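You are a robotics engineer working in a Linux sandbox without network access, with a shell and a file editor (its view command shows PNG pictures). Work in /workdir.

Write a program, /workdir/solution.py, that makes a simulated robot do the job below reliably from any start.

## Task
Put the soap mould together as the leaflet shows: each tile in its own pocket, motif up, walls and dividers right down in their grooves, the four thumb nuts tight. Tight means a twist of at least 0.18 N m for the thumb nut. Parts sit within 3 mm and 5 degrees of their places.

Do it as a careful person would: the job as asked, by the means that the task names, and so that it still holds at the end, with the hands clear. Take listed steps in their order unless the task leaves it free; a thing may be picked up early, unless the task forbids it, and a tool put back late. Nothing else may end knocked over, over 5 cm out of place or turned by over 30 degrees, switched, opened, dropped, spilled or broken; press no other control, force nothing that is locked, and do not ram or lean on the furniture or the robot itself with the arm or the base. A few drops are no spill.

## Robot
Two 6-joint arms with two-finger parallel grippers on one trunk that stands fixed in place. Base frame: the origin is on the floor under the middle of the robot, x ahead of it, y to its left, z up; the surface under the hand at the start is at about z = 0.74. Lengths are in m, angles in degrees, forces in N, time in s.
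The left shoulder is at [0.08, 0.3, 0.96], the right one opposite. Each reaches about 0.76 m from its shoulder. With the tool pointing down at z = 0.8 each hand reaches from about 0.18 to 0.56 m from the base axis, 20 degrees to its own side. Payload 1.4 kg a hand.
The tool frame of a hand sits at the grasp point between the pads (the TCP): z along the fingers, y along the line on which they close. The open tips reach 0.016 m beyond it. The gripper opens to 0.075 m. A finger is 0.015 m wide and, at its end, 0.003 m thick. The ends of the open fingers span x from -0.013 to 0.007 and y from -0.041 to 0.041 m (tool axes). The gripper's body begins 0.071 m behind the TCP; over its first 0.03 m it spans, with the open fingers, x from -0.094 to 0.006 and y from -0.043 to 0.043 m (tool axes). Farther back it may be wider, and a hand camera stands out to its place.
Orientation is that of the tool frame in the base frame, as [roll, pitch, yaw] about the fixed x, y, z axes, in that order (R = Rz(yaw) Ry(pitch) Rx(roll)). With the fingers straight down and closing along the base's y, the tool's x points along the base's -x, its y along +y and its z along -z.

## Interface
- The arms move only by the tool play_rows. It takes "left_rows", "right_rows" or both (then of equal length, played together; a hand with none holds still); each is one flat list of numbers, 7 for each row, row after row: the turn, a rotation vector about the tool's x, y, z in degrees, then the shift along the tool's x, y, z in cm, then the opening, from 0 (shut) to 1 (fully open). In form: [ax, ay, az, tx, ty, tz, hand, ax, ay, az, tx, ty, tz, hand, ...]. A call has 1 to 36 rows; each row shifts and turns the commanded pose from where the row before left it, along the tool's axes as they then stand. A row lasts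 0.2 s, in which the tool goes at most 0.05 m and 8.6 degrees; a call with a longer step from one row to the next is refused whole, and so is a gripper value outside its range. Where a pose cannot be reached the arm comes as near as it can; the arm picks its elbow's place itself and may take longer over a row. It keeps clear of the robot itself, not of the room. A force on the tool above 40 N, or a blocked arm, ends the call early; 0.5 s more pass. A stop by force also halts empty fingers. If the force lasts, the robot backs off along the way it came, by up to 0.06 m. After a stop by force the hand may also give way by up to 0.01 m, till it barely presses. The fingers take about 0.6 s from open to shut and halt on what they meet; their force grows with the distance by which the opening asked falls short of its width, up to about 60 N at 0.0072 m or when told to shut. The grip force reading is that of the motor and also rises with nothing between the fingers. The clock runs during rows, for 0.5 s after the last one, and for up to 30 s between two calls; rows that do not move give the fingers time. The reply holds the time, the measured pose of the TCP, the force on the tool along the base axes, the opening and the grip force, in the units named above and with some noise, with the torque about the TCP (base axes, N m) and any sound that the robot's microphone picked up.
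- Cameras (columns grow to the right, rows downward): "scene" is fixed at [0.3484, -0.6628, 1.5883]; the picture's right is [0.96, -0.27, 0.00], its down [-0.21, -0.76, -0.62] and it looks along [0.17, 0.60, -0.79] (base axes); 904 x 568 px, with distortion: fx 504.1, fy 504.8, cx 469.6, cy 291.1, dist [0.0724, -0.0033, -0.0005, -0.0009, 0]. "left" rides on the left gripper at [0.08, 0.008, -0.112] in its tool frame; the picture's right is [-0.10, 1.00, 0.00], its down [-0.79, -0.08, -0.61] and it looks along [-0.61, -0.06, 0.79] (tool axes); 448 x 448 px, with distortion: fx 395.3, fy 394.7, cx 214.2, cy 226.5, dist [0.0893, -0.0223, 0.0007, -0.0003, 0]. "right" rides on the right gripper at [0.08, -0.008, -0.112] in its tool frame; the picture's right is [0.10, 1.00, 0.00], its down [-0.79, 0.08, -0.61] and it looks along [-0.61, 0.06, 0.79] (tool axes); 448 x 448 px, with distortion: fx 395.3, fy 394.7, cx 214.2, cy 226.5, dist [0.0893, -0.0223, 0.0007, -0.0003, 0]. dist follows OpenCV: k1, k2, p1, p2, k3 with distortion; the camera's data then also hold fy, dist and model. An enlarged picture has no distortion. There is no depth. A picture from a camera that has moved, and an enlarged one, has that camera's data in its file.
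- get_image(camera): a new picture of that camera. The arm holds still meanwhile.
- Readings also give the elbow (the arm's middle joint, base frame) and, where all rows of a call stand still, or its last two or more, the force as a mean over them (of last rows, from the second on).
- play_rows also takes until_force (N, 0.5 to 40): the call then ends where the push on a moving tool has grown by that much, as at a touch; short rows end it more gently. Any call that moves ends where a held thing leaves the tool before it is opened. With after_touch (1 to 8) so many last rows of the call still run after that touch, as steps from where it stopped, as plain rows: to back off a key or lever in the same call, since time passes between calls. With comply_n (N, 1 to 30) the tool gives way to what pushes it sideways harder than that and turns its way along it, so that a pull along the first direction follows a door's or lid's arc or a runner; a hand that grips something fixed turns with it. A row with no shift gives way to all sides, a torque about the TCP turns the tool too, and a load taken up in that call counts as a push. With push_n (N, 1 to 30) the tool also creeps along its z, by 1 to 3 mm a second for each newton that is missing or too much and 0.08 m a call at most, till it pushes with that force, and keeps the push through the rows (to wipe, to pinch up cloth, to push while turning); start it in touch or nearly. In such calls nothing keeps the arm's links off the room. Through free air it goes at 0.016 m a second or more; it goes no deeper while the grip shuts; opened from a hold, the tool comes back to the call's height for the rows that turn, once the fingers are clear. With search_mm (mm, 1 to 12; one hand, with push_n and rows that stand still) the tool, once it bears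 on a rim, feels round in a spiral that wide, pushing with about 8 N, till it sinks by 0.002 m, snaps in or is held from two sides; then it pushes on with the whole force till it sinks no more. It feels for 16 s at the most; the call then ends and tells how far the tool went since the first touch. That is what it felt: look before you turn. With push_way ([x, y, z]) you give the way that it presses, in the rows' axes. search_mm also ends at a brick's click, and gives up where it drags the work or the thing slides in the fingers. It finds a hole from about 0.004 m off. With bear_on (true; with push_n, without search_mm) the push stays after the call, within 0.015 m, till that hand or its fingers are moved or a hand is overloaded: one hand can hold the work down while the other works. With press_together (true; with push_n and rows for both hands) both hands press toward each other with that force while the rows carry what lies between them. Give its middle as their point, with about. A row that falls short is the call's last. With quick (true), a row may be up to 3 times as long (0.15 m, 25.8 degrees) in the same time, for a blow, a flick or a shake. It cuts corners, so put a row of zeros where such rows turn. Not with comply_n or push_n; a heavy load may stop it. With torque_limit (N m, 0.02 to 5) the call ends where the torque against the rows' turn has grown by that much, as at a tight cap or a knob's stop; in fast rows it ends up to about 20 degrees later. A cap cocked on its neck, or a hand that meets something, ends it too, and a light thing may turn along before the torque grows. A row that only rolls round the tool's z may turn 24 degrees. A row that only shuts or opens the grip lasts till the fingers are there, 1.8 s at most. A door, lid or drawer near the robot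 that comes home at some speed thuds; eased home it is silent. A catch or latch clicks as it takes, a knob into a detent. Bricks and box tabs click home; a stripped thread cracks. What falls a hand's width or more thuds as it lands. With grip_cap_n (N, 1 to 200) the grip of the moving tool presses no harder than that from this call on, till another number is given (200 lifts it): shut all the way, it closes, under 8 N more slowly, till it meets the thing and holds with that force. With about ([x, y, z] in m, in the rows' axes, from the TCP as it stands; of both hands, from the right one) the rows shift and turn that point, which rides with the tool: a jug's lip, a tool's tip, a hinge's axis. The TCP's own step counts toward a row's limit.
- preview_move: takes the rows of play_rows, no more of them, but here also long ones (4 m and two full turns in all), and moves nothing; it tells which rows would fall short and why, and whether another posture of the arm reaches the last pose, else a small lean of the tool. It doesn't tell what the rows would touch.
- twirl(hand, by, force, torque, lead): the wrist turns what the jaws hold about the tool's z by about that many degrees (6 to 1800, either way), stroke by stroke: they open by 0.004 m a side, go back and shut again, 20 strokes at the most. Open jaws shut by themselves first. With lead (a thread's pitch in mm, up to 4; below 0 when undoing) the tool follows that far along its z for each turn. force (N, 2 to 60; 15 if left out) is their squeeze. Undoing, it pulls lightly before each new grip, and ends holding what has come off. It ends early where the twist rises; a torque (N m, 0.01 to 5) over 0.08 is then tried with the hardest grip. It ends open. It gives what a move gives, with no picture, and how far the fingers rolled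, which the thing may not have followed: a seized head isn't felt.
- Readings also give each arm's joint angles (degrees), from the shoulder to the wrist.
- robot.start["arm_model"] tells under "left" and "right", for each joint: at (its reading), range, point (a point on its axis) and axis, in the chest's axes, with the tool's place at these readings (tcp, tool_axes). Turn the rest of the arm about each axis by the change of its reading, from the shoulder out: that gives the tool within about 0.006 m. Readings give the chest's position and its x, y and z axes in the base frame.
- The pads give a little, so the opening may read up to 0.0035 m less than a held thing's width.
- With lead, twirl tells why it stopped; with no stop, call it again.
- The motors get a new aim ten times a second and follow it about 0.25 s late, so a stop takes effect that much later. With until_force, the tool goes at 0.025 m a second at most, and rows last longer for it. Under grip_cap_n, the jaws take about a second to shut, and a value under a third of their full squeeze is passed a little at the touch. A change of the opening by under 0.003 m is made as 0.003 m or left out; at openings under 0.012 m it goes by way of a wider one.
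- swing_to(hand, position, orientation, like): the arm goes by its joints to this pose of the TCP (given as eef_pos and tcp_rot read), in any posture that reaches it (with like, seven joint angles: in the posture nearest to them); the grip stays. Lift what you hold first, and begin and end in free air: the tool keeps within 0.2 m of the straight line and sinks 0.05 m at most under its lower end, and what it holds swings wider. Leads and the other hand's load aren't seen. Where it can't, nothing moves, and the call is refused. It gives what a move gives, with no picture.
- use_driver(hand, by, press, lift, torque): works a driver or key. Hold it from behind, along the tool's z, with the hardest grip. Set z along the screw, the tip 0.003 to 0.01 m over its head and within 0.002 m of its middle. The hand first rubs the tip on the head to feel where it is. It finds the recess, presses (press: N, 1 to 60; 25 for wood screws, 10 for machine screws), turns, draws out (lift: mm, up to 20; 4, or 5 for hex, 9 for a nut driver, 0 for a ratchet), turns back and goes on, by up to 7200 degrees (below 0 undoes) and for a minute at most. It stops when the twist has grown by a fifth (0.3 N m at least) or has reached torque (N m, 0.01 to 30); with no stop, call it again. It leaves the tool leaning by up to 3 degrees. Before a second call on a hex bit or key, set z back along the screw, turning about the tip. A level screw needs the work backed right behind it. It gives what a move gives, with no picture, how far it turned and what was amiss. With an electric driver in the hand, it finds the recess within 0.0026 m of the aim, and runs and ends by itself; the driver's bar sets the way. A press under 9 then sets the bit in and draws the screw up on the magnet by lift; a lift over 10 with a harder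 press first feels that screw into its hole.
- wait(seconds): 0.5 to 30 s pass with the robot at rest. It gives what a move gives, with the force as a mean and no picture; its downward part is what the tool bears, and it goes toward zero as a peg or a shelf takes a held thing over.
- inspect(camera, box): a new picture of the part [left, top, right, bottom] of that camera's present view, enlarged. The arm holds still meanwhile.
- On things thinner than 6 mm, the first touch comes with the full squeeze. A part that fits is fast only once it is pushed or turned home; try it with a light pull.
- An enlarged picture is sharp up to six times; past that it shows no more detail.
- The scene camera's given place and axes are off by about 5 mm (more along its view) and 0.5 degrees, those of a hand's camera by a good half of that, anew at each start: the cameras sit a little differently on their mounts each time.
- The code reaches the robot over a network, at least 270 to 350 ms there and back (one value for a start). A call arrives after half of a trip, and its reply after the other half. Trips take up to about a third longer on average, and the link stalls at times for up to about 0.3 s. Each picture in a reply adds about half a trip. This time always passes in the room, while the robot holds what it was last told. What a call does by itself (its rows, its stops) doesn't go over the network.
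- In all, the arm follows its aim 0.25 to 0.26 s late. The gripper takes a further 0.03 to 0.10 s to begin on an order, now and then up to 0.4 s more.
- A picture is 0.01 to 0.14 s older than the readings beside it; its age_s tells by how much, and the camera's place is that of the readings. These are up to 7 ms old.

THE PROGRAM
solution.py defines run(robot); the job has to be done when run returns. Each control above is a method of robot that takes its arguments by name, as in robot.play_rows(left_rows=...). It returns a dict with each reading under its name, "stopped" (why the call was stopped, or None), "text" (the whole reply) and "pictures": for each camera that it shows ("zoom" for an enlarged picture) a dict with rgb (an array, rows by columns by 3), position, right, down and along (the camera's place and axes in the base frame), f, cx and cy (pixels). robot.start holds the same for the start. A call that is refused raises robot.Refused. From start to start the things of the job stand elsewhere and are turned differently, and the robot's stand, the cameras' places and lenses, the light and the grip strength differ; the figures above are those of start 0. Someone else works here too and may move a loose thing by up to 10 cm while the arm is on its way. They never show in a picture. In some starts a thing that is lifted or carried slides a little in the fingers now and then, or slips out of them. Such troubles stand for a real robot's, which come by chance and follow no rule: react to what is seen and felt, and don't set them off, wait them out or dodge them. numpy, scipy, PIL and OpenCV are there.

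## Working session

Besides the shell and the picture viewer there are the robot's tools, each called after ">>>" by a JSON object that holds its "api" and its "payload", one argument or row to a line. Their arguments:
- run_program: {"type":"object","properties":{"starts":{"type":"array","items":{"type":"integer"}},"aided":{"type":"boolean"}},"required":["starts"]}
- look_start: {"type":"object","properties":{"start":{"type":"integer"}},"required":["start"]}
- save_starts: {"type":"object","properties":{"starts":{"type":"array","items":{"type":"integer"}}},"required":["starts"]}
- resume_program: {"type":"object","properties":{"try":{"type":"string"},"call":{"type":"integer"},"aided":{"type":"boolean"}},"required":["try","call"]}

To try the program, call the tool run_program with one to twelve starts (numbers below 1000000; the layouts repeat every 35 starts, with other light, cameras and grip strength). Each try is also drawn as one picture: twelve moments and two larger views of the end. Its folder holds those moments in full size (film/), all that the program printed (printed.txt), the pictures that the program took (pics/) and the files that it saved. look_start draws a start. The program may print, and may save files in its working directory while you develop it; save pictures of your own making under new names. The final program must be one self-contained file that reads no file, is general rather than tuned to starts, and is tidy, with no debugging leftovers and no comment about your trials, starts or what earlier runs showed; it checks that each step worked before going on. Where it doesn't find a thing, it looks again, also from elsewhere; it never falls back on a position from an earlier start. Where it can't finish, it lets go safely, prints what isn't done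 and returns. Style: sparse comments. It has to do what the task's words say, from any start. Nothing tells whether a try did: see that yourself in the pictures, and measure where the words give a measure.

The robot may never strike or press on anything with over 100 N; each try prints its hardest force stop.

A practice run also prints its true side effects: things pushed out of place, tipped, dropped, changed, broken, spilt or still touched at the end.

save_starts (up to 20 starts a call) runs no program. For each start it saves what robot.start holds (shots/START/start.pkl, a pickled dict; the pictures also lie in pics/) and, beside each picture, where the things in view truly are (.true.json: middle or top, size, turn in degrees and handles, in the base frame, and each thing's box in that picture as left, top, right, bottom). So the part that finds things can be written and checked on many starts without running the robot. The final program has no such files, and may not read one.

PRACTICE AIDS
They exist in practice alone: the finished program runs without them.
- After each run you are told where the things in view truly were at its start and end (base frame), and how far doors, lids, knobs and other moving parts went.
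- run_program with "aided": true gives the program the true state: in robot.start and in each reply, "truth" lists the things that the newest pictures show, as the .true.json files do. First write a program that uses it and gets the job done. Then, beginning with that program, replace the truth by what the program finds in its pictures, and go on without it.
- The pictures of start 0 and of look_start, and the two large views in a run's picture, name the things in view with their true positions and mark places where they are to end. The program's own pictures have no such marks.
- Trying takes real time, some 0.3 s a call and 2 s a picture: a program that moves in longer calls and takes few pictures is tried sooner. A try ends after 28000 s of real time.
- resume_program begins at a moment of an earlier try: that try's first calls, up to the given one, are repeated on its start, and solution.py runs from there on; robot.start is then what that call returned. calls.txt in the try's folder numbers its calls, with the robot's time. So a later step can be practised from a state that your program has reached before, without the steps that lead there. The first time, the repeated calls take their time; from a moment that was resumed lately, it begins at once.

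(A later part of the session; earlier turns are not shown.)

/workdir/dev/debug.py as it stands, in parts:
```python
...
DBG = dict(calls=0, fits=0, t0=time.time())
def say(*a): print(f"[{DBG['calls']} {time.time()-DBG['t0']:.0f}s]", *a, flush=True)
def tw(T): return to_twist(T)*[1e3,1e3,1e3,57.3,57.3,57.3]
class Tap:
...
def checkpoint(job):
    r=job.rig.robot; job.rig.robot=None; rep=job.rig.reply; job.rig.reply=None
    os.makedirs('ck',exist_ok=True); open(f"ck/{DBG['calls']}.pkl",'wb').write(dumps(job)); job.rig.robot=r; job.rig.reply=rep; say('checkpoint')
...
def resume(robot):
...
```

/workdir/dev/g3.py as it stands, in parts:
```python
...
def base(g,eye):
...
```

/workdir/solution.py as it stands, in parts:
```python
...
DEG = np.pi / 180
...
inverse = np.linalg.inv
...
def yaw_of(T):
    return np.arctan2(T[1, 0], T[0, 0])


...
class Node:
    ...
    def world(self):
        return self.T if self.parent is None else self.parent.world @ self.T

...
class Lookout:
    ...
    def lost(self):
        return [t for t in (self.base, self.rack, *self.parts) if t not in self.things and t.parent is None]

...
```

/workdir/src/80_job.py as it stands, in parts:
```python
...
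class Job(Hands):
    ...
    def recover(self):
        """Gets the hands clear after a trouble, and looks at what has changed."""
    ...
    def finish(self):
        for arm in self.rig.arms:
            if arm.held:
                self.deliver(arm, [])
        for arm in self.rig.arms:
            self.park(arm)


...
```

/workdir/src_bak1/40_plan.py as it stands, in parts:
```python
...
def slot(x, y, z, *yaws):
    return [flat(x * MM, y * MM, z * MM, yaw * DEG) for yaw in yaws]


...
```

```bash
cd /workdir && cat src/70_hands.py src/80_job.py
```

```text
# ---------------------------------------------------------------- what the hands do

def stirred(part, start, end, size):
    """Poses from start to end, and then round and round the end."""
    middle, lever = (end @ part.T)[:3, 3], max(part.shape.size[0] / 2, 0.03)
    poses = line(start, end, 0.002)
    for i, k in enumerate(np.arange(14) * np.pi / 3 + RNG.uniform(0, 6) if size else ()):
        r = size * min((i + 2) / 8, 1)
        poses.append(shift(r * np.cos(k), r * np.sin(k)) @ about(middle, UP * 0.6 * r / lever * np.sin(0.6 * k)) @ end)
    return poses + [end]


class Hands(Lookout):
    def press(self, arm, poses, force):
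        """Lets the tool creep straight down, till it pushes with that force, while it goes through these poses."""
        path = self.rig.reachable(arm, poses + [raised(poses[-1], -0.01)])
        way = arm.read[:3, :3].T @ unit(path.pop()[:3, 3] - path[-1][:3, 3])
        return self.rig.play({arm: path}, push_n=force, push_way=way.tolist())

    def rise(self, arm, height=HOVER):
        """Lifts the tool straight up, as far as the arm can."""
        poses = line(arm.tool.T, raised(arm.tool.T, height), 0.015)
        poses = poses[:np.r_[arm.ease(arm.solve(poses)) > -6 * DEG, False].argmin()]
        if poses:
            self.rig.follow({arm: self.rig.reachable(arm, poses)})

    def approach(self, arm, thing, target, opening):
        """Brings the tool over a pose that is tied to a thing, and corrects it by what the hand's camera shows."""
        self.use(arm)
        self.swing(arm, lookout(arm, raised(target(), HOVER)), opening)
        for reach in (5, 2, 2):
            self.sight(arm, thing, reach)
            hover = lookout(arm, raised(target(), HOVER))
            if gap(arm.tool.T, hover)[0] < 0.003:
                break
            self.rig.move(arm, hover)
        return target()

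    def close(self, way):
        arm, part = way.arm, way.part
        self.rig.grip({arm: 0}, grip_cap_n=200)
        if not max(-0.004, -0.6 * way.width) < arm.opening - way.width < 0.002:
            self.rig.grip({arm: way.opening})
            raise Trouble(f'the fingers missed the {part.name}')
        part.attach(arm.tool)
        middle = apply(part.T, UP * part.shape.size[2] / 2)
        across = part.T[:3, :3] @ way.grasp[:3, 1]
        part.T = shift(y=-middle[1]) @ about(middle, np.cross(across, (0, 1, 0))) @ part.T
        arm.held, arm.width, arm.tries = part, arm.opening, 0

    def release(self, arm, spare=0.004):
        part, arm.held = arm.held, None
        self.rig.grip({arm: arm.width + 0.001 + spare})
        part.attach(None)

    def pick(self, way):
        arm, part, rig = way.arm, way.part, self.rig
        T = self.approach(arm, part, way.pick, way.opening)
        F, size = stance(part)
        rig.settle(arm, raised(T, F[2, 3] + size[2] + 0.003 - apply(T, TIPS)[:, 2].min()), 0.001, tries=2)
        rig.move(arm, T, step=0.012)
        rig.settle(arm, T, 0.0012, tries=2)
        if gap(arm.tool.T, T)[0] > 0.004:
            raise Trouble(f'the hand does not get down to the {part.name}')
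        in_mould = gaps(size, np.array([planar(F)[0]]), planar(F)[1], [self.base]) == 0
        self.close(way)
        self.rise(arm, max(HOVER, in_mould * (ENTRY[part.kind] + 0.01)))

    def put_down(self, arm, goal):
        part = arm.held
        self.swing(arm, raised(goal @ inverse(part.T), 0.02))
        self.watch([arm], part, 1, mould=False)
        T = goal @ inverse(part.T)
        self.rig.move(arm, raised(T, 0.006), raised(T, -0.001), step=0.005)
        self.rig.settle(arm, T, 0.002, tries=1)
        self.release(arm, 0.008)
        part.T = flat(*part.T[:2, 3], 0, 0) @ shift(*-goal[:2, 3]) @ goal
        self.rise(arm)
        self.sight(arm, part)

    def hand_over(self, give, take, meeting):
        giver, taker, part, rig = give.arm, take.arm, give.part, self.rig
        self.pick(give)
        self.swing(giver, meeting @ give.grasp)
        self.swing(taker, part.world @ take.grasp @ shift(z=-0.05), take.opening)
        for doubt, back in ((1, 0.025), (0.5, 0)):
            self.watch([giver, taker], part, doubt, mould=False)
            rig.settle(taker, part.world @ take.grasp @ shift(z=-back), 0.0012, tries=2)
        self.close(take)
        giver.held = None
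        rig.grip({giver: give.opening})
        rig.move(giver, giver.tool.T @ shift(z=-0.05))
        self.park(giver)

    def misfit(self, part, where):
        """How far each corner of the part's underside is from its place."""
        points = corners(part.shape.hull[0])[::2] * (part.kind != 'nut')
        return apply(inverse(self.base.world @ where) @ part.world, points) - points

    def place(self, arm, slot, where):
        rig, part, entry = self.rig, arm.held, ENTRY[slot.kind]
        tool_at = lambda height: raised(self.base.world @ where @ inverse(part.T), height)
        self.use(arm)
        self.swing(arm, tool_at(entry + 0.012))
        arms = [arm]
        if (part.kind != 'tile' or arm.tries > 1) and self.observe(rig.other(arm), self.base.world @ where, part):
            arms.append(rig.other(arm))
        self.watch(arms, part, 1)
        for _ in range(3):
            rig.settle(arm, tool_at(entry + 0.0025), 0.0005, 0.07, 3)
            self.watch(arms, part, 0.35)
            if abs(self.misfit(part, where)[:, :2]).max() < 0.0007:
                break
        for attempt in range(8):
            rig.play({arm: rig.reachable(arm, stirred(part, arm.tool.T, tool_at(entry - 0.004), min(0.001 * attempt, 0.002)))})
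            self.watch(arms, part, 0.6)
            if self.misfit(part, where)[:, 2].max() < entry - 0.002:
                break
        else:
            raise Trouble(f'the {part.name} does not go in')
        for attempt in range(6):
            if attempt == 0:
                rig.play({arm: rig.rows_along(arm, [tool_at(-0.002)], 0.005)}, until_force=18)
            else:
                T = tool_at(self.misfit(part, where)[:, 2].mean())
                self.press(arm, stirred(part, T, T, min(0.001 * attempt, 0.002)), 8)
            self.watch(arms, part, 0.6)
            if self.misfit(part, where)[:, 2].max() < 0.002:
                break
        else:
            raise Trouble(f'the {part.name} does not go home')
        self.release(arm, 0.003)
        part.T = self.base.world @ where
        self.rise(arm)
        part.attach(self.base)
        self.watch(arms, part, 0.6)
        if abs(self.misfit(part, where)).max() > 0.003:
            part.attach(None)
            raise Trouble(f'the {part.name} does not sit right')
        slot.part, part.T = part, where.copy()

    def follow_nut(self, arm, nut):
        """Fits the mould and the nut's height on its stud to a new picture."""
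        mould, before = [self.base] + self.riders(self.base), nut.T
        priors = {nut: spread((0, 0, 1), 0), self.base: on_table(3, 1.2), arm.tool: spread(0.7, 0.15)}
        fit = Fit([self.rig.look(arm)], mould, priors, self.things, spacing=3)
        if fit.search([self.base, arm.tool], mould).search([nut], [nut], 100).refine().support()[0] < 0.5:
            fit.undo()
            self.lose(self.base)
            raise Trouble('the mould is not where it was')
        arm.keep_fix()
        nut.T = between(before, nut.T, 0.5)
        nut.T[2, 3] = max(nut.T[2, 3], NUT_SEAT)

    def tighten(self, slot):
        """Spins a nut down with a light grip, then turns it with the full grip till it resists."""
        rig, nut = self.rig, slot.part
        arm, tilt, first, last = strokes(rig.arms, nut)
        turning = lambda a, b, step: rig.reachable(arm, [raised(nut_pose(nut, yaw, tilt), min(yaw - a, 0) * MM / 2 / np.pi)
                                                         for yaw in np.linspace(a, b, int(abs(a - b) / step) + 2)[1:]])
        self.use(arm)
        self.swing(arm, raised(nut_pose(nut, first, tilt), HOVER), 0.042)
        self.follow_nut(arm, nut)
        rig.move(arm, raised(nut_pose(nut, first, tilt), 0.015), nut_pose(nut, first, tilt), step=0.012)
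        for _ in range(int(11 * 2 * np.pi / (first - last)) + 2):
            rig.settle(arm, nut_pose(nut, first, tilt), 0.0018, 0, tries=1)
            arm.asked, yaw = 0, last
            if nut.T[2, 3] > NUT_SEAT + 0.0006:
                rig.follow({arm: [arm.read] + turning(first, last, 13 * DEG)}, quick=True, grip_cap_n=12)
            else:
                rig.grip({arm: 0}, grip_cap_n=200)
                ends = np.linspace(first, last, int((first - last) / (40 * DEG)) + 2)
                for start, yaw in zip(ends, ends[1:]):
                    stopped = rig.play({arm: turning(start, yaw, 5 * DEG)}, torque_limit=0.45)
                    slot.tight = bool(stopped) and 'torque' in stopped or rig.reply[arm.name + '_moment'][2] > 0.36
                    if slot.tight or stopped:
                        break
            if arm.opening < 0.018:
                slot.part, slot.tight = None, False
                self.lose(nut)
                raise Trouble('the nut is not on its stud')
            if slot.tight:
                rig.grip({arm: 0.042})
                return self.rise(arm)
            nut.T = raised(nut.T, (yaw - first) * MM / 2 / np.pi)
            arm.asked = 0.042
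            rig.follow({arm: [arm.read] + turning(yaw, first, 22 * DEG)}, quick=True)
            self.follow_nut(arm, nut)
        raise Trouble('a nut does not get tight')

    def slide(self, arm, thing, touch, move):
        """Draws a thing along the table under the shut fingertips, or the rack by a divider."""
        rig = self.rig
        T = self.approach(arm, thing, lambda: thing.world @ touch, 0)
        rig.move(arm, raised(T, HOVER), raised(T, 0.002), step=0.012)
        if self.riders(thing):
            slack = shift(*0.012 * unit(move[:3, 3]))
            rig.move(arm, slack @ move @ T, step=0.008)
            rig.move(arm, move @ T, step=0.008)
        else:
            self.press(arm, [T] * 5 + line(T, move @ T, 0.008), 5)
        thing.T = move @ thing.T
        self.rise(arm)
        self.sight(arm, thing, 12)

    def drag_base(self, target):
        """Pinches a stud with each hand and takes the base to the target, or part of the way."""
        rig, base = self.rig, self.base
        height = max([0.062] + [t.T[2, 3] + t.shape.size[2] + 0.002 for t in self.riders(base) if t.kind != 'nut'])
        studs = [np.r_[slot.poses[0][:2, 3], height] for slot in self.steps[-1] if not slot.part]
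        for share in (1, 0.6, 0.3):
            goal = between(base.world, target, share)
            grips = base_drag(rig.arms, base, goal, studs, self.around(base, *self.riders(base)))
            if grips:
                break
        else:
            raise Trouble('the hands cannot take hold of the base')
        planned = base.world
        at = lambda arm, B: shift(*apply(B, grips[arm][0]) - apply(planned, grips[arm][0])) @ grips[arm][1]
        for arm in rig.arms:
            self.swing(arm, raised(at(arm, base.world), 0.045), 0.026)
            self.sight(arm, base)
        for rise in (0.033, 0):
            rig.follow({arm: rig.rows_along(arm, [raised(at(arm, base.world), rise)], 0.012) for arm in rig.arms})
        rig.grip({arm: 0 for arm in rig.arms}, grip_cap_n=15)
        if not all(0.002 < arm.opening < 0.009 for arm in rig.arms):
            raise Trouble('the fingers missed a stud')
        way = line(base.world, goal, 0.009, 3 * DEG)
        base.T = goal
        rig.follow({arm: rig.reachable(arm, [at(arm, B) for B in way]) for arm in rig.arms})
        rig.grip({arm: 0.026 for arm in rig.arms})
        rig.follow({arm: rig.rows_along(arm, [raised(at(arm, goal), 0.045)], 0.015) for arm in rig.arms})
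        self.sight(rig.right, base)

# ---------------------------------------------------------------- the job

EASY, AWKWARD = 5, 14


class Job(Hands):
    def goals(self, slot):
        return [self.base.world @ where for where in slot.poses]

    def nearest_first(self, thing):
        return sorted(self.rig.arms, key=lambda arm: np.linalg.norm(thing.world[:3, 3] - arm.foot))

    def anywhere(self, arms, part):
        return lambda spots, yaws: awkwardness(arms, part.kind, spots, yaws, 0.46)

    def relocate(self, part, cost_of, ghosts=(), suits=lambda goal: True):
        """Moves a part to a free place on the table, if there is a way."""
        goals = free_places(part, self.things + list(ghosts), self.outline, cost_of)
        for batch in (goals[:4], goals[4:12], goals[12:]):
            batch = list(filter(suits, batch))
            for arm in self.nearest_first(part) if batch else ():
                way = plan(arm, part, self.things, batch, 0.012)
                if way and way.cost < 2 * AWKWARD:
                    self.pick(way)
                    self.put_down(arm, way.goal)
                    return True
        return False

    def clear_away(self, parts, ghosts):
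        """Moves parts out of the way of these shapes, and if possible also out of the rack's way."""
        lane = complex(*self.rack.world[:2, 3]) - np.linspace(0.05, 0.2, 4)[:, None]
        for part in parts:
            reach = self.anywhere(self.nearest_first(part)[:1], part)
            if not self.relocate(part, lambda spots, yaws: reach(spots, yaws) + 3 * (abs(spots - lane).min(0) < 0.11), ghosts):
                return False
        return True

    def shove(self, thing, cost_of):
        """Slides a thing to a place where it costs less, if there is a way."""
        riders = self.riders(thing)
        for arm in self.nearest_first(thing):
            way = slide_plan(arm, thing, riders, self.things, self.outline, lambda moves: cost_of(arm, moves))
            if way:
                touch, move, blockers = way
                ghosts = [Thing(t.kind, between(np.eye(4), move, s) @ t.world) for t in [thing] + riders for s in (0.33, 0.67, 1)]
                if self.clear_away(blockers, ghosts):
                    self.slide(arm, thing, touch, move)
                    return True
        return False

    def draw_near(self, part):
        """Slides a part, or the rack that it stands in, to where a hand can take it, if there is a way."""
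        wanted = self.riders(self.rack) if part.parent else [part]
        return self.shove(part.chain()[-1], lambda arm, moves: sum(
            awkwardness([arm], t.kind, planar(t.world)[0] + moves, yaw_of(t.world), 0.47) for t in wanted))

    def return_rack(self):
        for _ in range(4 if self.rack_home is not None and self.rack in self.things else 0):
            off = planar(self.rack.T)[0] - planar(self.rack_home)[0]
            if abs(off) < 0.025 or not self.shove(self.rack, lambda arm, moves: (abs(off + moves) / 0.005) ** 2):
                return

    def arrange(self):
        """Takes the base to where the arms reach all that is left to do, and moves the nuts that the mould would shut in."""
        for _ in range(4):
            needs = []
            for slot in [s for s in self.slots if not s.done]:
                sides = {self.nearest_first(t)[0] for t in self.loose() if t.name == slot.name and slot.kind != 'nut'}
                needs.append((slot, {arm: 12 * bool(sides and arm not in sides) for arm in self.rig.arms}))
            target, blockers = base_target(self.base, needs, self.around(self.base, *self.riders(self.base)), self.outline)
            mould = [Thing('base', target)] + [Thing(slot.kind, target @ slot.poses[0]) for slot in self.slots]
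            for nut in [t for t in self.loose() if t.kind == 'nut' and t not in blockers]:
                ways = (plan(arm, nut, mould + [t for t in self.loose() if t.kind == 'nut']) for arm in self.nearest_first(nut))
                blockers += [nut] * (not any(way and way.cost < EASY for way in ways))
            if self.clear_away(blockers, [Thing('base', between(self.base.world, target, share)) for share in (0.33, 0.67, 1)]):
                if gap(target, self.base.world)[0] < 1e-6:
                    return
                self.drag_base(target)

    def deliver(self, arm, slots):
        """Puts the part in this hand into one of the slots, or else down on the table."""
        part = arm.held
        arm.tries += 1
        options = [(slot, where) for slot in slots if slot.name == part.name and arm.tries <= 3 for where in slot.poses]
        for goals in ([self.base.world @ where for _, where in options], None):
            goals = free_places(part, self.things, self.outline, self.anywhere([arm], part)) if goals is None else goals
            poses = np.array(goals).reshape(-1, 4, 4) @ inverse(part.T)
            cost = strain(arm, poses, ENTRY[part.kind] + 0.008, 4 * DEG) + 0.05 * np.arange(len(poses))
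            cost += [max(0.002 - clearance(T, hand_points(arm.width + 0.004), self.around(part), table=False), 0) / 0.0005 for T in poses]
            if len(cost) and cost.min() < np.inf:
                return self.place(arm, *options[cost.argmin()]) if options else self.put_down(arm, goals[cost.argmin()])
            options = []
        raise Trouble(f'there is no place for the {part.name}')

    def bring(self, part, slot):
        """Makes a part ready for a slot that it cannot be taken straight to; tells whether there was a way."""
        entry, goals = ENTRY[slot.kind], self.goals(slot)
        ways = [way for way in (plan(arm, part, self.things) for arm in self.rig.arms) if way]
        steady = part.parent is self.rack or stance(part)[1][2] < 0.03
        if steady and min([way.cost for way in ways], default=np.inf) > EASY and self.draw_near(part):
            return True
        if upright(part) and 'divider' not in part.kind:
            for arm in self.rig.arms if ways else ():
                suits = lambda goal: (way := plan(arm, part, self.things, goals, entry, at=goal)) and way.cost < AWKWARD - 3
                if plan(arm, part, self.things, goals, entry, offered=True) and self.relocate(part, self.anywhere([arm], part), suits=suits):
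                    return True
            return False
        for to_table in (False, True):
            for giver in [way.arm for way in ways]:
                taker = self.rig.other(giver)
                if to_table:
                    standing = Thing(part.kind, shift(0.4, 0, TABLE))
                    goals = free_places(standing, self.around(part), self.outline, self.anywhere([taker], part))[:6]
                way = goals and handover(giver, taker, part, self.things, goals, entry)
                if way:
                    self.hand_over(*way)
                    return True
        return False

    def fill(self, slots):
        """Takes up a part for one of these slots, or does what is needed before that."""
        pairs = [(slot, part) for slot in slots for part in self.loose() if part.name == slot.name]
        strays = [t for t in self.loose() if t.parent is None and not grounded(t)]
        if strays:
            top = max(strays, key=lambda t: stance(t)[0][2, 3])
            if all(part is not top for _, part in pairs) and self.relocate(top, self.anywhere(self.nearest_first(top)[:1], top)):
                return
            pairs = [(slot, part) for slot, part in pairs if part is top] or pairs
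        if not pairs:
            self.search()
            if any(t.name == slot.name for t in self.loose() for slot in slots):
                return
            raise Trouble(f'the {slots[0].name} is nowhere to be seen')
        best = None
        for rank in (0, 1):
            for slot, part in pairs:
                if upright(part) and not (best and best.cost < EASY):
                    way = plan(self.nearest_first(part)[rank], part, self.things, self.goals(slot), ENTRY[slot.kind])
                    best = way if way and (not best or way.cost < best.cost) else best
        if not best or best.cost > AWKWARD:
            pairs.sort(key=lambda pair: np.linalg.norm(pair[1].world[:3, 3] - self.nearest_first(pair[1])[0].foot))
            if any(self.bring(part, slot) for slot, part in pairs):
                return
            if not best:
                self.arranged = None
                raise Trouble(f'no hand can bring the {pairs[0][1].name} to its place')
        self.pick(best)

    def advance(self):
        """Does the next thing that is due, and tells whether there was any."""
        due = next((left for step in self.steps if (left := [slot for slot in step if not slot.done])), None)
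        holding = [arm for arm in self.rig.arms if arm.held]
        if not due:
            return False
        if self.base not in self.things:
            self.search()
            if self.base not in self.things:
                raise Trouble('the base is nowhere to be seen')
        elif holding:
            self.deliver(holding[0], [slot for slot in due if not slot.part])
        elif self.arranged is None or gap(self.arranged, self.base.world)[0] > 0.03:
            self.arrange()
            self.arranged = self.base.world
        elif any(slot.part for slot in due):
            self.tighten(next(slot for slot in due if slot.part))
        else:
            if not self.riders(self.rack):
                self.return_rack()
            self.fill(due)
        return True

    def recover(self):
        """Gets the hands clear after a trouble, and looks at what has changed."""
        for arm in self.rig.arms:
            part = arm.held
            if part and (arm.opening < 0.6 * arm.width or part.parent is not arm.tool):
                arm.held = None
                if part.parent is arm.tool:
                    self.lose(part)
            if not arm.held and arm.asked == 0 and arm.opening > 0.002:
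                self.rig.grip({arm: arm.opening + 0.008})
            if arm.tool.T[2, 3] < TABLE + 0.15:
                if self.alarm is None and not arm.held:
                    self.alarm = arm.tool.T[:3, 3]
                self.rise(arm, HOVER + (ENTRY[part.kind] if arm.held else 0))
        if self.outline is None:
            self.prepare()
        elif self.alarm is not None:
            self.search()

    def finish(self):
        for arm in self.rig.arms:
            if arm.held:
                self.deliver(arm, [])
        for arm in self.rig.arms:
            self.park(arm)


def run(robot):
    job, troubled = Job(robot), True
    troubles = 0
    for _ in range(160):
        try:
            if troubled:
                job.recover()
                troubled = False
            if not job.advance():
                break
        except (Trouble, robot.Refused) as trouble:
            print('Trouble:', trouble)
            troubled, troubles = True, troubles + 1
            if troubles > 20:
                break
    try:
        job.recover() if troubled else None
        job.finish()
    except (Trouble, robot.Refused) as trouble:
        print('Trouble:', trouble)
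    left = [slot.name + ' is not ' + ('tight' if slot.part else 'in its place') for slot in job.slots if not slot.done]
    print('Not done: ' + '; '.join(left) if left else 'The mould is put together.')
```

```bash
cd /workdir && cat dev/debug.py dev/mock.py dev/m2.py dev/m3.py dev/build.py dev/core.py dev/sheet.py dev/sv.py
```

```text
# ======== development only
import pickle, time, os, traceback
np.set_printoptions(precision=2, suppress=True, linewidth=170)
DBG = dict(calls=0, fits=0, t0=time.time())
def say(*a): print(f"[{DBG['calls']} {time.time()-DBG['t0']:.0f}s]", *a, flush=True)
def tw(T): return to_twist(T)*[1e3,1e3,1e3,57.3,57.3,57.3]
class Tap:
    def __init__(s, robot): s._r=robot; s.start=robot.start; s.Refused=robot.Refused; s.truth={}
    def __getattr__(s, name):
        def call(**k):
            r=getattr(s._r,name)(**k); DBG['calls']+=1
            if r.get('stopped'): say('STOPPED',name,r['stopped'])
            if name not in('play_rows','get_image','inspect') or 'search_mm' in k or 'sound' in r['text'] or 'hear' in r['text']: say(name,'TEXT',[l for l in r['text'].split('\n') if not l.startswith(('left_','right_','chest','truth'))][:4])
            if 'truth' in r: DBG['truth']=r['truth']
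            return r
        return call
def overlay(view,edges):
    im=view.rgb[...,::-1].copy()
    for e in edges:
        if e.view is not view: continue
        for u,c,o in zip(e.uv,e.clear,e.offset):
            x,y=np.round(u).astype(int)
            if x>=0 and y>=0: im[y:y+2,x:x+2]=(255,0,255) if c>.2 and abs(o)<1 else (255,255,0)
    return im
_refine=Fit.refine
def refine(self,*a,**k):
    _refine(self,*a,**k)
    import sys
    who=sys._getframe(1).f_code.co_name
    if who in DBG.get('quiet',()): return self
    DBG['fits']+=1; os.makedirs('fits',exist_ok=True)
    cv2.imwrite(f"fits/{DBG['calls']:04d}_{who}.jpg",np.hstack([cv2.resize(overlay(v,self.edges),None,fx=448/v.rgb.shape[0],fy=448/v.rgb.shape[0]) for v in self.views]))
    moved={n:tw(inverse(self.start[n])@n.T) for n in self.priors}
    main=[t for t in self.things if t in self.priors and (t.parent is None or not isinstance(t.parent,Thing))][:3]
    say(' fit',who,'%.2f/%d'%self.support(),'|'.join(f"{t.name} %.2f/%d {moved[t].round(1)}"%self.support(t) for t in main),*[moved[n].round(1) for n in moved if not isinstance(n,Thing)])
    return self
Fit.refine=refine
_play=Rig.play
def play(self,paths,**o):
    r=_play(self,paths,**o)
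    if 'push_n' in o or DBG.get('verbose'):
        for arm,p in paths.items(): say('  play',arm.name,len(p),'pos',arm.tool.T[:3,3]*1e3,'off',(arm.read[:3,3]-p[-1][:3,3])*1e3,(rotvec(arm.read[:3,:3]@p[-1][:3,:3].T)/DEG).round(1),'F',self.reply[arm.name+'_ft_force'],'w %.1f'%(arm.opening*1e3))
    return r
Rig.play=play
def truth_things(truth):
    out=[]
    for t in truth:
        n=t['name']; kind={'mould base':'base','clamp bar':'bar','thumb nut':'nut'}.get(n,'tile' if 'tile' in n else n)
        out.append(Thing(kind,flat(*t['centre'][:2],t['foot_top_z'][0],(t['yaw']+90*(kind=='tile'))*DEG),n.split()[0] if kind=='tile' else kind))
    return out
def checkpoint(job):
    r=job.rig.robot; job.rig.robot=None; rep=job.rig.reply; job.rig.reply=None
    os.makedirs('ck',exist_ok=True); open(f"ck/{DBG['calls']}.pkl",'wb').write(dumps(job)); job.rig.robot=r; job.rig.reply=rep; say('checkpoint')
import io
class _P(pickle.Pickler):
    def persistent_id(s,o):
        if isinstance(o,type) and o.__name__ in globals() and globals()[o.__name__] is o: return ('c',o.__name__)
        if isinstance(o,Shape): return ('s',[k for k,v in SHAPES.items() if v is o][0])
    def reducer_override(s,o):
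        if not isinstance(o,type) and type(o).__name__ in globals() and globals()[type(o).__name__] is type(o) and hasattr(o,'__dict__'):
            import copyreg; return copyreg._reconstructor,(type(o),object,None),o.__dict__
        return NotImplemented
class _U(pickle.Unpickler):
    def persistent_load(s,p): return globals()[p[1]] if p[0]=='c' else SHAPES[p[1]]
def dumps(o): b=io.BytesIO(); _P(b).dump(o); return b.getvalue()
def restore(path,robot):
    job=_U(open(path,'rb')).load(); job.rig.robot=robot; DBG['calls']=int(os.path.basename(path)[:-4])
    if robot is not None and 'left_eef_pos' in robot.start: job.rig.update(robot.start)
    return job

def resume(robot):
    import glob
    t=robot.start['t'] if 't' in robot.start else float(robot.start['text'].split('t: ')[1].split()[0])
    if t==0: return None
    best=[]
    for f in glob.glob('/workdir/runs/*/ck/*.pkl'):
        n=int(os.path.basename(f)[:-4]); c=os.path.dirname(f)+'/../calls.txt'
        if not os.path.exists(c): continue
        for l in open(c):
            w=l.split()
            if w and w[0]==str(n) and abs(float(w[1])-t)<0.06: best.append(f)
    f=sorted(best)[-1]; job=restore(f,robot); say('resumed',f); return job
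from core import *
from layouts import things as tt
class R:
    class Refused(Exception): pass
    def __init__(s,n): s.start=pickle.load(open(f'/workdir/shots/{n}/start.pkl','rb'))
def xy(T): return '(%.2f,%.2f,%.0f)'%(T[0,3],T[1,3],yaw_of(T)/DEG)
class Mock(Job):
    def setup(s,n):
        T=truth_things(tt(n)); s.log=[]
        for t in [s.base,s.rack]+s.parts:
            u=[u for u in T if u.name==t.name]
            if u and t.kind!='nut':
                T.remove(u[0]); t.T=u[0].T if t.parent is None else inverse(s.rack.T)@u[0].T; s.things.append(t)
        rng=np.random.default_rng(n); x0=min(footprint(t).real.min() for t in s.things)
        for t in s.lost():
            for k in range(999):
                c=complex(rng.uniform(max(x0,.23),x0+.1+k*3e-4),rng.uniform(-.1-k*1e-3,.15) if t.kind=='nut' else rng.uniform(-.5,-.1))
                if gaps(t.shape.size,np.array([c]),0,s.things).min()>.018: break
            t.T=flat(c.real,c.imag,TABLE,0); s.things.append(t)
        s.outline,s.rack_home=border(s.things),s.rack.T
    def pick(s,w):
        w.arm.tool.T=w.pick(); w.part.attach(w.arm.tool); w.part.T=inverse(w.grasp); w.arm.held,w.arm.width,w.arm.tries=w.part,w.width-.001,0; s.c=w.cost
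    def put_down(s,arm,goal):
        p=arm.held; arm.held=None; p.parent=None; p.T=goal; s.log.append(f'PUT {p.name}{xy(goal)}:{s.c:.0f}')
    def place(s,arm,slot,where):
        p=arm.held; arm.held=None; p.parent=s.base; p.T=where.copy(); slot.part=p; s.log.append(f'{p.name[0]}{arm.name[0].upper()}{s.c:.0f}')
    def hand_over(s,g,t,W): s.pick(t); s.log.append('HANDOVER '+t.part.name)
    def tighten(s,slot):
        arm,tilt,a,b=strokes(s.rig.arms,slot.part); slot.tight=True; s.log[-1]+='/%.0f'%((a-b)/DEG)
    def slide(s,arm,thing,touch,move):
        s.log.append(f'SLIDE {thing.name}{(move[:2,3]*100).round().astype(int).tolist()}t%.0f'%(np.arccos(-touch[2,2])/DEG)); thing.T=move@thing.T
    def drag_base(s,target):
        studs=[np.r_[sl.poses[0][:2,3],.062] for sl in s.steps[-1]]
        for share in (1,.6,.3):
            goal=between(s.base.world,target,share)
            if base_drag(s.rig.arms,s.base,goal,studs,s.around(s.base,*s.riders(s.base))): break
        else: raise Trouble('no drag '+xy(s.base.T)+xy(target))
        s.log.append(f'BASE{xy(s.base.T)}>{xy(goal)}'+('' if share==1 else str(share))); s.base.T=goal
    def search(s): pass
if __name__=='__main__':
  for n in list(map(int,sys.argv[1:])) or range(35):
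    j=Mock(R(n)); j.setup(n); t0=time.time(); ok='OK'
    try:
        for i in range(90):
            if not j.advance(): break
        else: ok='LOOP'
    except Trouble as e: ok='FAIL '+str(e)
    print(n,ok,'%.0fs'%(time.time()-t0),' '.join(j.log)[:420],'rack %.0f'%(gap(j.rack.T,j.rack_home)[0]*1e3),flush=True)
from mock import *
import mock
def upto(n):
    j=Mock(R(n)); j.setup(n)
    try:
        for i in range(90):
            if not j.advance(): break
    except Trouble as e: print(n,e,' '.join(j.log))
    return j
def why(j,arm,p):
    g,c=grasps_of(p.kind,GRIPS[p.kind][0]); most=GRIPS[p.kind][2]
    for lean in {-most,0,most}:
        T=leaning(p.world,g,lean*DEG); st=strain(arm,T,HOVER); hd=(np.arctan2(-T[:,1,0],-T[:,0,0])/DEG).round(-1)
        for h in (0,1):
            k=np.flatnonzero(np.isfinite(st)&((np.arange(len(g))>=len(g)//2)==h))
            w=p.shape.size[1]
            deck=[clearance(arm.forward(arm.solve(T[i])),hand_points(w+.018),[],table=False) for i in k]; oth=[clearance(T[i],hand_points(w+.006),j.around(p),table=False) for i in k]
            print('  ',p.name,xy(p.world),'lean',lean,'half',h,'reach',len(k),'deck ok',sum(np.array(deck)>0),'others ok',sum(np.array(oth)>0))
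if __name__=='__main__':
  for n in (6,8):
    j=upto(n)
    for p in j.loose():
        if p.kind=='long wall': why(j,j.rig.left,p)
    for s in j.steps[1]:
        if not s.part: print(xy(j.goals(s)[0]),[np.isfinite(x).sum() for x in np.split(strain(j.rig.left,j.goals(s)[0]@grasps_of('long wall',29)[0],.079),2)])
from m2 import *
def draw(j,n,S=400):
    W=np.full((290,500,3),255,np.uint8); P=lambda z:(int(250-z.imag*S),int(345-z.real*S))
    poly=lambda z,c: cv2.polylines(W,[np.array([P(p) for p in z])],True,c)
    for sg in (1,-1): poly(.06+.3j*sg+.5*np.exp(1j*np.linspace(-1.5,1.5,30)),(200,200,255))
    poly(j.outline,(200,255,200)); poly([.176-.46j,.176+.46j],(0,0,0))
    for t in j.things:
        if t.parent is not j.base:
            F,s=stance(t); poly(apply(F,np.c_[rectangle(*s[:2]),np.zeros(4)])[:,:2]@(1,1j),(0,0,255) if t.kind=='nut' else (0,0,0))
    cv2.putText(W,str(n),(5,25),0,.7,(255,0,0)); return W
if __name__=='__main__':
    import io,contextlib; ims=[]
    for n in map(int,sys.argv[1:]):
        with contextlib.redirect_stdout(io.StringIO()): j=upto(n)
        ims.append(draw(j,n))
    sheet(ims,'../pics/s.png',3,290)
import glob,sys
def source(extra=()):
    return ''.join(open(f).read() for f in sorted(glob.glob('/workdir/src/*.py')))+''.join('\n'+open(f).read() for f in extra)
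if __name__=='__main__':
    open('/workdir/solution.py','w').write(source(sys.argv[1:]).rstrip()+'\n')
import sys,pickle,time,glob,json; sys.path.insert(0,'/workdir/dev')
for _f in sorted(glob.glob('/workdir/src/*.py')): exec(compile(open(_f).read(),_f,'exec'))
from sheet import sheet
np.set_printoptions(precision=3,suppress=True,linewidth=170)
def overlay(view,edges,k=1):
    im=view.rgb[...,::-1].copy(); im[view.free==0]=im[view.free==0]//2+np.uint8([40,0,0])
    im=cv2.resize(im,None,fx=k,fy=k,interpolation=cv2.INTER_CUBIC)
    for e in edges:
        if e.view is not view or not len(e.owner): continue
        if not hasattr(e,'clear'): e.locate({}).measure(1.5)
        for u,c,o in zip(e.uv,e.clear,e.offset):
            x,y=np.round((u+.5)*k-.5).astype(int)
            im[max(y,0):max(y+2,0),max(x,0):max(x+2,0)]=(255,0,255) if c>.2 and abs(o)<1 else (255,255,0)
    return im
def truth_things(truth,rack=True):
    out=[]
    for t in truth:
        n=t['name']; kind={'mould base':'base','clamp bar':'bar','thumb nut':'nut'}.get(n,'tile' if 'tile' in n else n)
        out.append(Thing(kind,flat(*t['centre'][:2],t['foot_top_z'][0],(t['yaw']+90*(kind=='tile'))*DEG),n.split()[0] if kind=='tile' else kind))
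    D=[t for t in out if 'divider' in t.kind]
    if rack and len(D)==3:
        T=D[0].T.copy(); T[:3,3]=np.mean([d.T[:3,3] for d in D],0)-(0,0,.006); out.append(Thing('rack',T))
    return out
def tw(T): return to_twist(T)*[1e3,1e3,1e3,57.3,57.3,57.3]
import sys,cv2,numpy as np
def sheet(ims,out,cols=3,h=448):
    ims=[cv2.resize(i,(int(i.shape[1]*h/i.shape[0]),h),interpolation=cv2.INTER_AREA if i.shape[0]>h else cv2.INTER_CUBIC) for i in ims]
    w=max(i.shape[1] for i in ims); rows=(len(ims)+cols-1)//cols
    W=np.zeros((rows*h,cols*w,3),np.uint8)
    for k,i in enumerate(ims): W[k//cols*h:k//cols*h+h,k%cols*w:k%cols*w+i.shape[1]]=i
    cv2.imwrite(out,W)
if __name__=='__main__':
    cols,h=int(sys.argv[1]),int(sys.argv[2])
    ims=[]
    for f in sys.argv[3:]:
        i=cv2.imread(f); cv2.putText(i,f.split('/')[-1][:-4],(4,14),0,.45,(0,255,255)); ims.append(i)
    sheet(ims,'/workdir/pics/s.png',cols,h)
from core import *
STARTS=[36,44,47,51,53,54,58,61]
def mk(d):
    v=View(d,Node(d['C']),[Thing(k,T) for k,T in d['screens']],spread(1.3,.22) if d['rgb'].shape[1]<500 else spread((3,3,12),.3)); v.free=np.unpackbits(d['free'])[:v.free.size].reshape(v.free.shape); return v
def load(s,run='027'):
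    o=pickle.load(open(f'/workdir/runs/{run}_start{s}/log.pkl','rb'))
    return dict(scene=mk(o['scene']),zoom=mk(o['zoom']),hand=[mk(d) for d in o['hand']],cal=[mk(d) for d in o['cal']],truth=truth_things(o['truth']))
if __name__=='__main__':
    D=load(int(sys.argv[1])); t=time.time(); D['hand'][0].edge_maps(2); print(time.time()-t)
    sheet([v.rgb[...,::-1] for v in D['hand']]+[D['zoom'].rgb[:,166:737,::-1]],'/workdir/pics/s.png',5,300)
```

```bash
cd /workdir && ls runs | tail -30 | tr '\n' ' '; ls runs/024_start7 runs/027_start36; du -sh runs; df -h /workdir | tail -1; tail -5 runs/024_start7/printed.txt | cut -c1-200; head -5 runs/024_start7/calls.txt | cut -c1-200; cat dev/t2.py; free -m
```

```text
014_start14 014_start24 014_start30 014_start7 015_start7 016_start0 016_start24 016_start7 017_start7 018_start7 019_start7 020_start7 021_start7 022_start7 023_start7 024_start7 025_start7 026_start7 027_start36 027_start38 027_start44 027_start47 027_start51 027_start53 027_start54 027_start57 027_start58 027_start61 027_start66 027_start68 runs/024_start7:
calls.txt
ck
film
film.png
fits
pics
printed.txt
solution.py

runs/027_start36:
calls.txt
ck
film
film.png
fits
log.pkl
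pics
printed.txt
solution.py
1.2G	runs
/dev/vda        252G  2.7G   79G   4% /
chest axes: [[1.0, 0.0, 0.0], [0.0, 1.0, 0.0], [0.0, 0.0, 1.0]]
fingers rolled: 231.0
strokes: 3
[452 204s] q [ 23.1  20.7 112.5  50.5  89.   90.2] tool [-2.22 -0.46  6.74  0.17 -0.67 46.05]
                                                                                                                                                                                                        
1 3.4 s play_rows
2 8.5 s play_rows
3 8.8 s get_image
4 11.3 s play_rows
5 11.6 s get_image
def nut_at(job,where,part): return (tw(inverse(job.base.world@where)@part.world)).round(1)
def tau(rig,arm):
    F=np.array(rig.reply[arm.name+'_ft_force']); M=np.array(rig.reply[arm.name+'_moment']); r=arm.read[:3,0]*.044
    return 'Mz %.2f tau6 %.2f'%(M[2],(M+np.cross(r,F))[2]),F
def run(robot):
    robot=Tap(robot); job=resume(robot); rig=job.rig; arm=rig.right
    arms,part,where=job.info
    def span(p):
        yaws=np.arctan2(*(p-arm.foot)[1::-1])+np.arange(150,-150,-2)*DEG
        ok=arm.ease(arm.solve([downward(a,0,p) for a in yaws]))>3*DEG
        runs=[list(g) for k,g in itertools.groupby(range(len(ok)),lambda i:ok[i]) if k]
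        r=max(runs,key=len); return yaws[r[0]],yaws[r[-1]]
    z=nut_at(job,where,part)[2]*MM
    def centre(): return (job.base.world@where)[:3,3]+UP*(z+.019)
    hi,lo=span(centre()); say('span',hi/DEG,lo/DEG)
    a=hi
    for cap,n in ((22,7),(35,6),(200,8)):
        rig.grip({arm:0},grip_cap_n=cap)
        for i in range(n):
            a-=6*DEG
            rig.play({arm:rig.reachable(arm,[downward(a,0,centre())]*3)})
            b=lo+wrap(np.arctan2(-arm.tool.T[1,0],-arm.tool.T[0,0])-lo-2)+2
            say(cap,'cmd %.1f got %.1f'%((hi-a)/DEG,(hi-b)/DEG),*tau(rig,arm),'w %.1f'%(arm.opening*1e3),rig.reply['right_finger_force'],((arm.tool.T[:3,3]-centre())*1e3).round(1))
        rig.grip({arm:.04}); say('open',*tau(rig,arm))
        B=job.base.T.copy(); mould=[job.base]+job.placed; DBG['quiet']=('run',)
        fit=Fit([rig.look(arm)],mould,{part:spread((0,0,1),0),job.base:on_table(4,3),arm.tool:spread(.7,.15)},job.things,spacing=3)
        fit.search([job.base,arm.tool],mould,4000).search([part],[part],100).refine(); arm.keep_fix(); say('base',tw(inverse(B)@job.base.T)[[0,1,5]].round(1),nut_at(job,where,part))
    print(' '*2100+'.')
               total        used        free      shared  buff/cache   available
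Mem:            3984         355        3547          13         302        3629
Swap:              0           0           0
```

```bash
cd /workdir && python - <<'E'
s=open('src/80_job.py').read()
i=s.index('def run(robot):')
s=s[:i].rstrip()+'''

    def work(self):
        troubled, troubles = True, 0
        for _ in range(160):
            try:
                if troubled:
                    self.recover()
                    troubled = False
                if not self.advance():
                    break
            except (Trouble, self.rig.robot.Refused) as trouble:
                print('Trouble:', trouble)
                troubled, troubles = True, troubles + 1
                if troubles > 20:
                    break
        try:
            self.recover() if troubled else None
            self.finish()
        except (Trouble, self.rig.robot.Refused) as trouble:
            print('Trouble:', trouble)
        left = [slot.name + ' is not ' + ('tight' if slot.part else 'in its place') for slot in self.slots if not slot.done]
        print('Not done: ' + '; '.join(left) if left else 'The mould is put together.')


def run(robot):
    Job(robot).work()
'''
open('src/80_job.py','w').write(s)
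E
cat > dev/main.py <<'E'
# ======== dev main
import resource, sys, builtins
DBG['quiet']=('examine','find_mount')
def xy(T): return '(%.3f,%.3f,%.3f,%.0f)'%(T[0,3],T[1,3],T[2,3],yaw_of(T)/DEG)
def show(a):
    if isinstance(a,Arm): return a.name
    if isinstance(a,Thing): return a.name+xy(a.world)
    if isinstance(a,Slot): return 'slot '+a.name
    if isinstance(a,Plan): return f'{a.arm.name} {show(a.part)} cost {a.cost:.1f} lean {a.lean/DEG:.0f} tilt {np.arccos(-a.grasp[2,2])/DEG:.0f} at {a.grasp[0,3]*1e3:.0f} open {a.opening*1e3:.0f}'
    if isinstance(a,np.ndarray) and a.shape==(4,4): return xy(a)
    return ''
def logged(name):
    f=getattr(Job,name)
    def g(self,*a,**k):
        say('>',name,*map(show,a))
        try: return f(self,*a,**k)
        except Trouble as e:
            if not hasattr(e,'told'): e.told=1; say('!! in',name,e)
            raise
    setattr(Job,name,g)
for _n in 'spot_base calibrate search pick put_down hand_over place tighten slide drag_base arrange recover lose return_rack bring'.split(): logged(_n)
_misfit=Job.misfit
def misfit(self,part,where):
    m=_misfit(self,part,where); s='misfit %s'%tw(inverse(self.base.world@where)@part.world).round(1)
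    if s!=DBG.get('last'): say('  ',s,'xy %.1f z %.1f..%.1f'%(abs(m[:,:2]).max()*1e3,m[:,2].min()*1e3,m[:,2].max()*1e3))
    DBG['last']=s; return m
Job.misfit=misfit
_search=Job.search
def search(self,*a,**k):
    before=set(self.things); _search(self,*a,**k); say('  found',*[show(t) for t in self.things if t not in before],'LOST',[t.name for t in self.lost()])
Job.search=search
_advance=Job.advance
class Stop(BaseException): pass
def advance(self):
    checkpoint(self)
    if DBG.get('until') and DBG['until'](self) or time.time()-DBG['t0']>DBG.get('limit',1e9): raise Stop
    return _advance(self)
Job.advance=advance
def run(robot):
    robot=Tap(robot); job=resume(robot) or Job(robot)
    try: job.work()
    except Stop: say('stop')
    except Exception: traceback.print_exc(file=sys.stdout)
    say('END',sum(s.done for s in job.slots),'done; MB',resource.getrusage(0).ru_maxrss//1024,'cpu %.0f'%time.process_time())
    print(' '*2100+'.')
E
cat > dev/o.py <<'E'
DBG['until']=lambda job: all(s.done for s in job.steps[1])
DBG['limit']=900
E
sed -i "s/job.rig.robot=r; job.rig.reply=rep; say('checkpoint')/job.rig.robot=r; job.rig.reply=rep/" dev/debug.py
python dev/build.py dev/debug.py dev/main.py dev/o.py && python -c "import ast;ast.parse(open('solution.py').read())"
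```

```text
(no output)
```

>>> {"api": "run_program", "payload": {
  "starts": [7,0,24]
}}

```text
start 7: the program ran to its end; ended at 576 s after 354 calls; force stops 0; side effects: none; picture: runs/028_start7/film.png
truly, at the start (base frame, m): mould base middle [0.427, -0.029, 0.786], turned 86.0 degrees; pink motif tile middle [0.367, -0.356, 0.747], turned -97.0 degrees; yellow motif tile middle [0.283, -0.449, 0.747], turned 12.0 degrees; teal motif tile middle [0.362, -0.235, 0.747], turned 142.0 degrees; purple motif tile middle [0.256, -0.26, 0.747], turned 57.0 degrees; orange motif tile middle [0.365, -0.543, 0.747], turned -110.0 degrees; blue motif tile middle [0.266, -0.356, 0.747], turned -93.0 degrees; long wall middle [0.248, 0.221, 0.765], turned -91.0 degrees; end wall middle [0.347, 0.213, 0.765], turned 96.0 degrees; cross divider middle [0.501, 0.212, 0.771], turned -93.0 degrees; clamp bar middle [0.45, -0.286, 0.745], turned -85.0 degrees; long wall middle [0.29, 0.22, 0.765], turned 92.0 degrees; end wall middle [0.404, 0.215, 0.765], turned -100.0 degrees; cross divider middle [0.541, 0.21, 0.771], turned -93.0 degrees; clamp bar middle [0.62, -0.4, 0.745], turned 5.0 degrees; long divider middle [0.461, 0.214, 0.771], turned -93.0 degrees
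truly, at the end (base frame, m): mould base middle [0.427, -0.028, 0.786], turned 86.0 degrees; pink motif tile middle [0.384, -0.083, 0.762], turned -93.0 degrees; yellow motif tile middle [0.388, -0.027, 0.762], turned 86.0 degrees; teal motif tile middle [0.391, 0.031, 0.762], turned 86.0 degrees; purple motif tile middle [0.462, -0.088, 0.762], turned -93.0 degrees; orange motif tile middle [0.465, -0.031, 0.762], turned -94.0 degrees; blue motif tile middle [0.469, 0.026, 0.762], turned -93.0 degrees; long wall middle [0.511, -0.034, 0.785], turned 86.0 degrees; end wall middle [0.347, 0.213, 0.765], turned 96.0 degrees; cross divider middle [0.501, 0.212, 0.771], turned -93.0 degrees; clamp bar middle [0.45, -0.286, 0.745], turned -85.0 degrees; long wall middle [0.343, -0.024, 0.785], turned -93.0 degrees; end wall middle [0.404, 0.215, 0.765], turned -100.0 degrees; cross divider middle [0.541, 0.21, 0.771], turned -93.0 degrees; clamp bar middle [0.62, -0.4, 0.745], turned 5.0 degrees; long divider middle [0.461, 0.214, 0.771], turned -93.0 degrees
 -0.  -0.4 -0.  -0.1  0.1] [-0.1 -0.1 -0.1 -0.1  0.1 -0. ]
[350 552s]    misfit [-0.5 -0.4  0.4 -0.1 -0.1  0.1] xy 0.7 z 0.3..0.6
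[354 561s]  fit watch 0.72/1049 base 0.69/324 [-0.2  1.2  0.   0.   0.   0. ] [ 0.  -0.1 -0.3 -0.1  0.  -0. ] [-0.1  0.   0.1  0.   0.2  0. ]
[354 561s]    misfit [-0.5 -2.  -1.1 -0.1 -0.1 -0.1] xy 2.1 z -1.2..-0.9
[354 561s] stop
[354 561s] END 8 done; MB 259 cpu 53
                                                                                                                                                                                                                                                                                                                                                                                                                                                                                                                                                                                                                                                                                                                                                                                                                                                                                                                                                                                                                                                                                                                                                                                                                                                                                                                                                                                                                                                                                                                                                                                                                                                                                                                                                                                                                                                                                                                                                                                                                                                                                                                                                                                    .

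start 0: the program ran to its end; ended at 677 s after 406 calls; force stops 0; side effects: none; picture: runs/028_start0/film.png
truly, at the start (base frame, m): mould base middle [0.473, 0.01, 0.786], turned -91.0 degrees; pink motif tile middle [0.427, -0.271, 0.747], turned -91.0 degrees; yellow motif tile middle [0.348, -0.412, 0.747], turned 116.0 degrees; teal motif tile middle [0.441, -0.185, 0.747], turned 20.0 degrees; purple motif tile middle [0.351, -0.167, 0.747], turned -99.0 degrees; orange motif tile middle [0.467, -0.384, 0.747], turned -172.0 degrees; blue motif tile middle [0.33, -0.288, 0.747], turned -3.0 degrees; long wall middle [0.342, 0.332, 0.765], turned -92.0 degrees; end wall middle [0.45, 0.329, 0.765], turned 86.0 degrees; cross divider middle [0.592, 0.322, 0.771], turned -95.0 degrees; clamp bar middle [0.564, -0.263, 0.745], turned -89.0 degrees; long wall middle [0.399, 0.298, 0.765], turned 87.0 degrees; end wall middle [0.494, 0.348, 0.765], turned -97.0 degrees; cross divider middle [0.632, 0.319, 0.771], turned -95.0 degrees; clamp bar middle [0.672, -0.072, 0.745], turned 79.0 degrees; long divider middle [0.553, 0.325, 0.771], turned -95.0 degrees
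truly, at the end (base frame, m): mould base middle [0.432, 0.011, 0.786], turned -89.0 degrees; pink motif tile middle [0.47, 0.069, 0.762], turned -89.0 degrees; yellow motif tile middle [0.471, 0.012, 0.762], turned 91.0 degrees; teal motif tile middle [0.471, -0.046, 0.762], turned 91.0 degrees; purple motif tile middle [0.393, 0.067, 0.762], turned 91.0 degrees; orange motif tile middle [0.393, 0.011, 0.762], turned -89.0 degrees; blue motif tile middle [0.395, -0.047, 0.762], turned 91.0 degrees; long wall middle [0.515, 0.013, 0.785], turned 91.0 degrees; end wall middle [0.45, 0.329, 0.765], turned 86.0 degrees; cross divider middle [0.592, 0.322, 0.771], turned -95.0 degrees; clamp bar middle [0.564, -0.263, 0.745], turned -89.0 degrees; long wall middle [0.349, 0.01, 0.785], turned -89.0 degrees; end wall middle [0.494, 0.348, 0.765], turned -97.0 degrees; cross divider middle [0.632, 0.319, 0.771], turned -95.0 degrees; clamp bar middle [0.672, -0.072, 0.745], turned 79.0 degrees; long divider middle [0.553, 0.325, 0.771], turned -95.0 degrees
5  0.2 -1.7 -0.2  0.2 -0.1] [ 0.3  0.2 -0.3 -0.2  0.   0. ]
[402 654s]    misfit [-1.8  0.6  0.5  0.3  0.6  0.3] xy 1.9 z -0.8..1.8
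[406 659s]  fit watch 0.66/1076 base 0.73/433 [-0.2  0.9  0.   0.   0.  -0.3] [-0.8 -0.7 -0.8  0.1  0.2 -0.2] [-0.1 -0.5  0.7 -0.1  0.1  0.1]
[406 659s]    misfit [-0.7 -1.3  1.7  0.   0.4  0.4] xy 2.1 z 0.8..2.6
[406 659s] stop
[406 659s] END 8 done; MB 249 cpu 58
                                                                                                                                                                                                                                                                                                                                                                                                                                                                                                                                                                                                                                                                                                                                                                                                                                                                                                                                                                                                                                                                                                                                                                                                                                                                                                                                                                                                                                                                                                                                                                                                                                                                                                                                                                                                                                                                                                                                                                                                                                                                                                                                                                                    .

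start 24: the program ran to its end; ended at 375 s after 265 calls; force stops 0; side effects: none; picture: runs/028_start24/film.png
truly, at the start (base frame, m): mould base middle [0.411, 0.028, 0.786], turned -79.0 degrees; pink motif tile middle [0.367, -0.293, 0.747], turned -78.0 degrees; yellow motif tile middle [0.246, -0.431, 0.747], turned 57.0 degrees; teal motif tile middle [0.376, -0.21, 0.747], turned 103.0 degrees; purple motif tile middle [0.269, -0.195, 0.747], turned 116.0 degrees; orange motif tile middle [0.406, -0.485, 0.747], turned -80.0 degrees; blue motif tile middle [0.263, -0.307, 0.747], turned -101.0 degrees; long wall middle [0.23, 0.346, 0.765], turned -90.0 degrees; end wall middle [0.341, 0.325, 0.765], turned 79.0 degrees; cross divider middle [0.501, 0.289, 0.771], turned -118.0 degrees; clamp bar middle [0.503, -0.26, 0.745], turned -82.0 degrees; long wall middle [0.291, 0.318, 0.765], turned 92.0 degrees; end wall middle [0.389, 0.344, 0.765], turned -87.0 degrees; cross divider middle [0.537, 0.27, 0.771], turned -118.0 degrees; clamp bar middle [0.592, -0.073, 0.745], turned -97.0 degrees; long divider middle [0.466, 0.307, 0.771], turned -118.0 degrees
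truly, at the end (base frame, m): mould base middle [0.411, 0.028, 0.786], turned -79.0 degrees; teal motif tile middle [0.376, -0.21, 0.747], turned 103.0 degrees; purple motif tile middle [0.269, -0.195, 0.747], turned 116.0 degrees; blue motif tile middle [0.263, -0.307, 0.747], turned -101.0 degrees; long wall middle [0.23, 0.346, 0.765], turned -90.0 degrees; end wall middle [0.341, 0.325, 0.765], turned 79.0 degrees; cross divider middle [0.501, 0.289, 0.771], turned -118.0 degrees; long wall middle [0.291, 0.318, 0.765], turned 92.0 degrees; end wall middle [0.389, 0.344, 0.765], turned -87.0 degrees; cross divider middle [0.537, 0.27, 0.771], turned -118.0 degrees; clamp bar middle [0.592, -0.073, 0.745], turned -97.0 degrees; long divider middle [0.466, 0.307, 0.771], turned -118.0 degrees; thumb nut middle [0.223, 0.134, 0.747], turned 148.0 degrees; thumb nut middle [0.235, 0.084, 0.747], turned -85.0 degrees; thumb nut middle [0.239, -0.044, 0.747], turned -55.0 degrees; thumb nut middle [0.245, -0.107, 0.747], turned 80.0 degrees
ot in its place; long wall is not in its place; end wall is not in its place; end wall is not in its place; long divider is not in its place; cross divider is not in its place; cross divider is not in its place; bar is not in its place; bar is not in its place; nut is not in its place; nut is not in its place; nut is not in its place; nut is not in its place
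[265 302s] END 0 done; MB 270 cpu 38
                                                                                                                                                                                                                                                                                                                                                                                                                                                                                                                                                                                                                                                                                                                                                                                                                                                                                                                                                                                                                                                                                                                                                                                                                                                                                                                                                                                                                                                                                                                                                                                                                                                                                                                                                                                                                                                                                                                                                                                                                                                                                                                                                                                    .
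```

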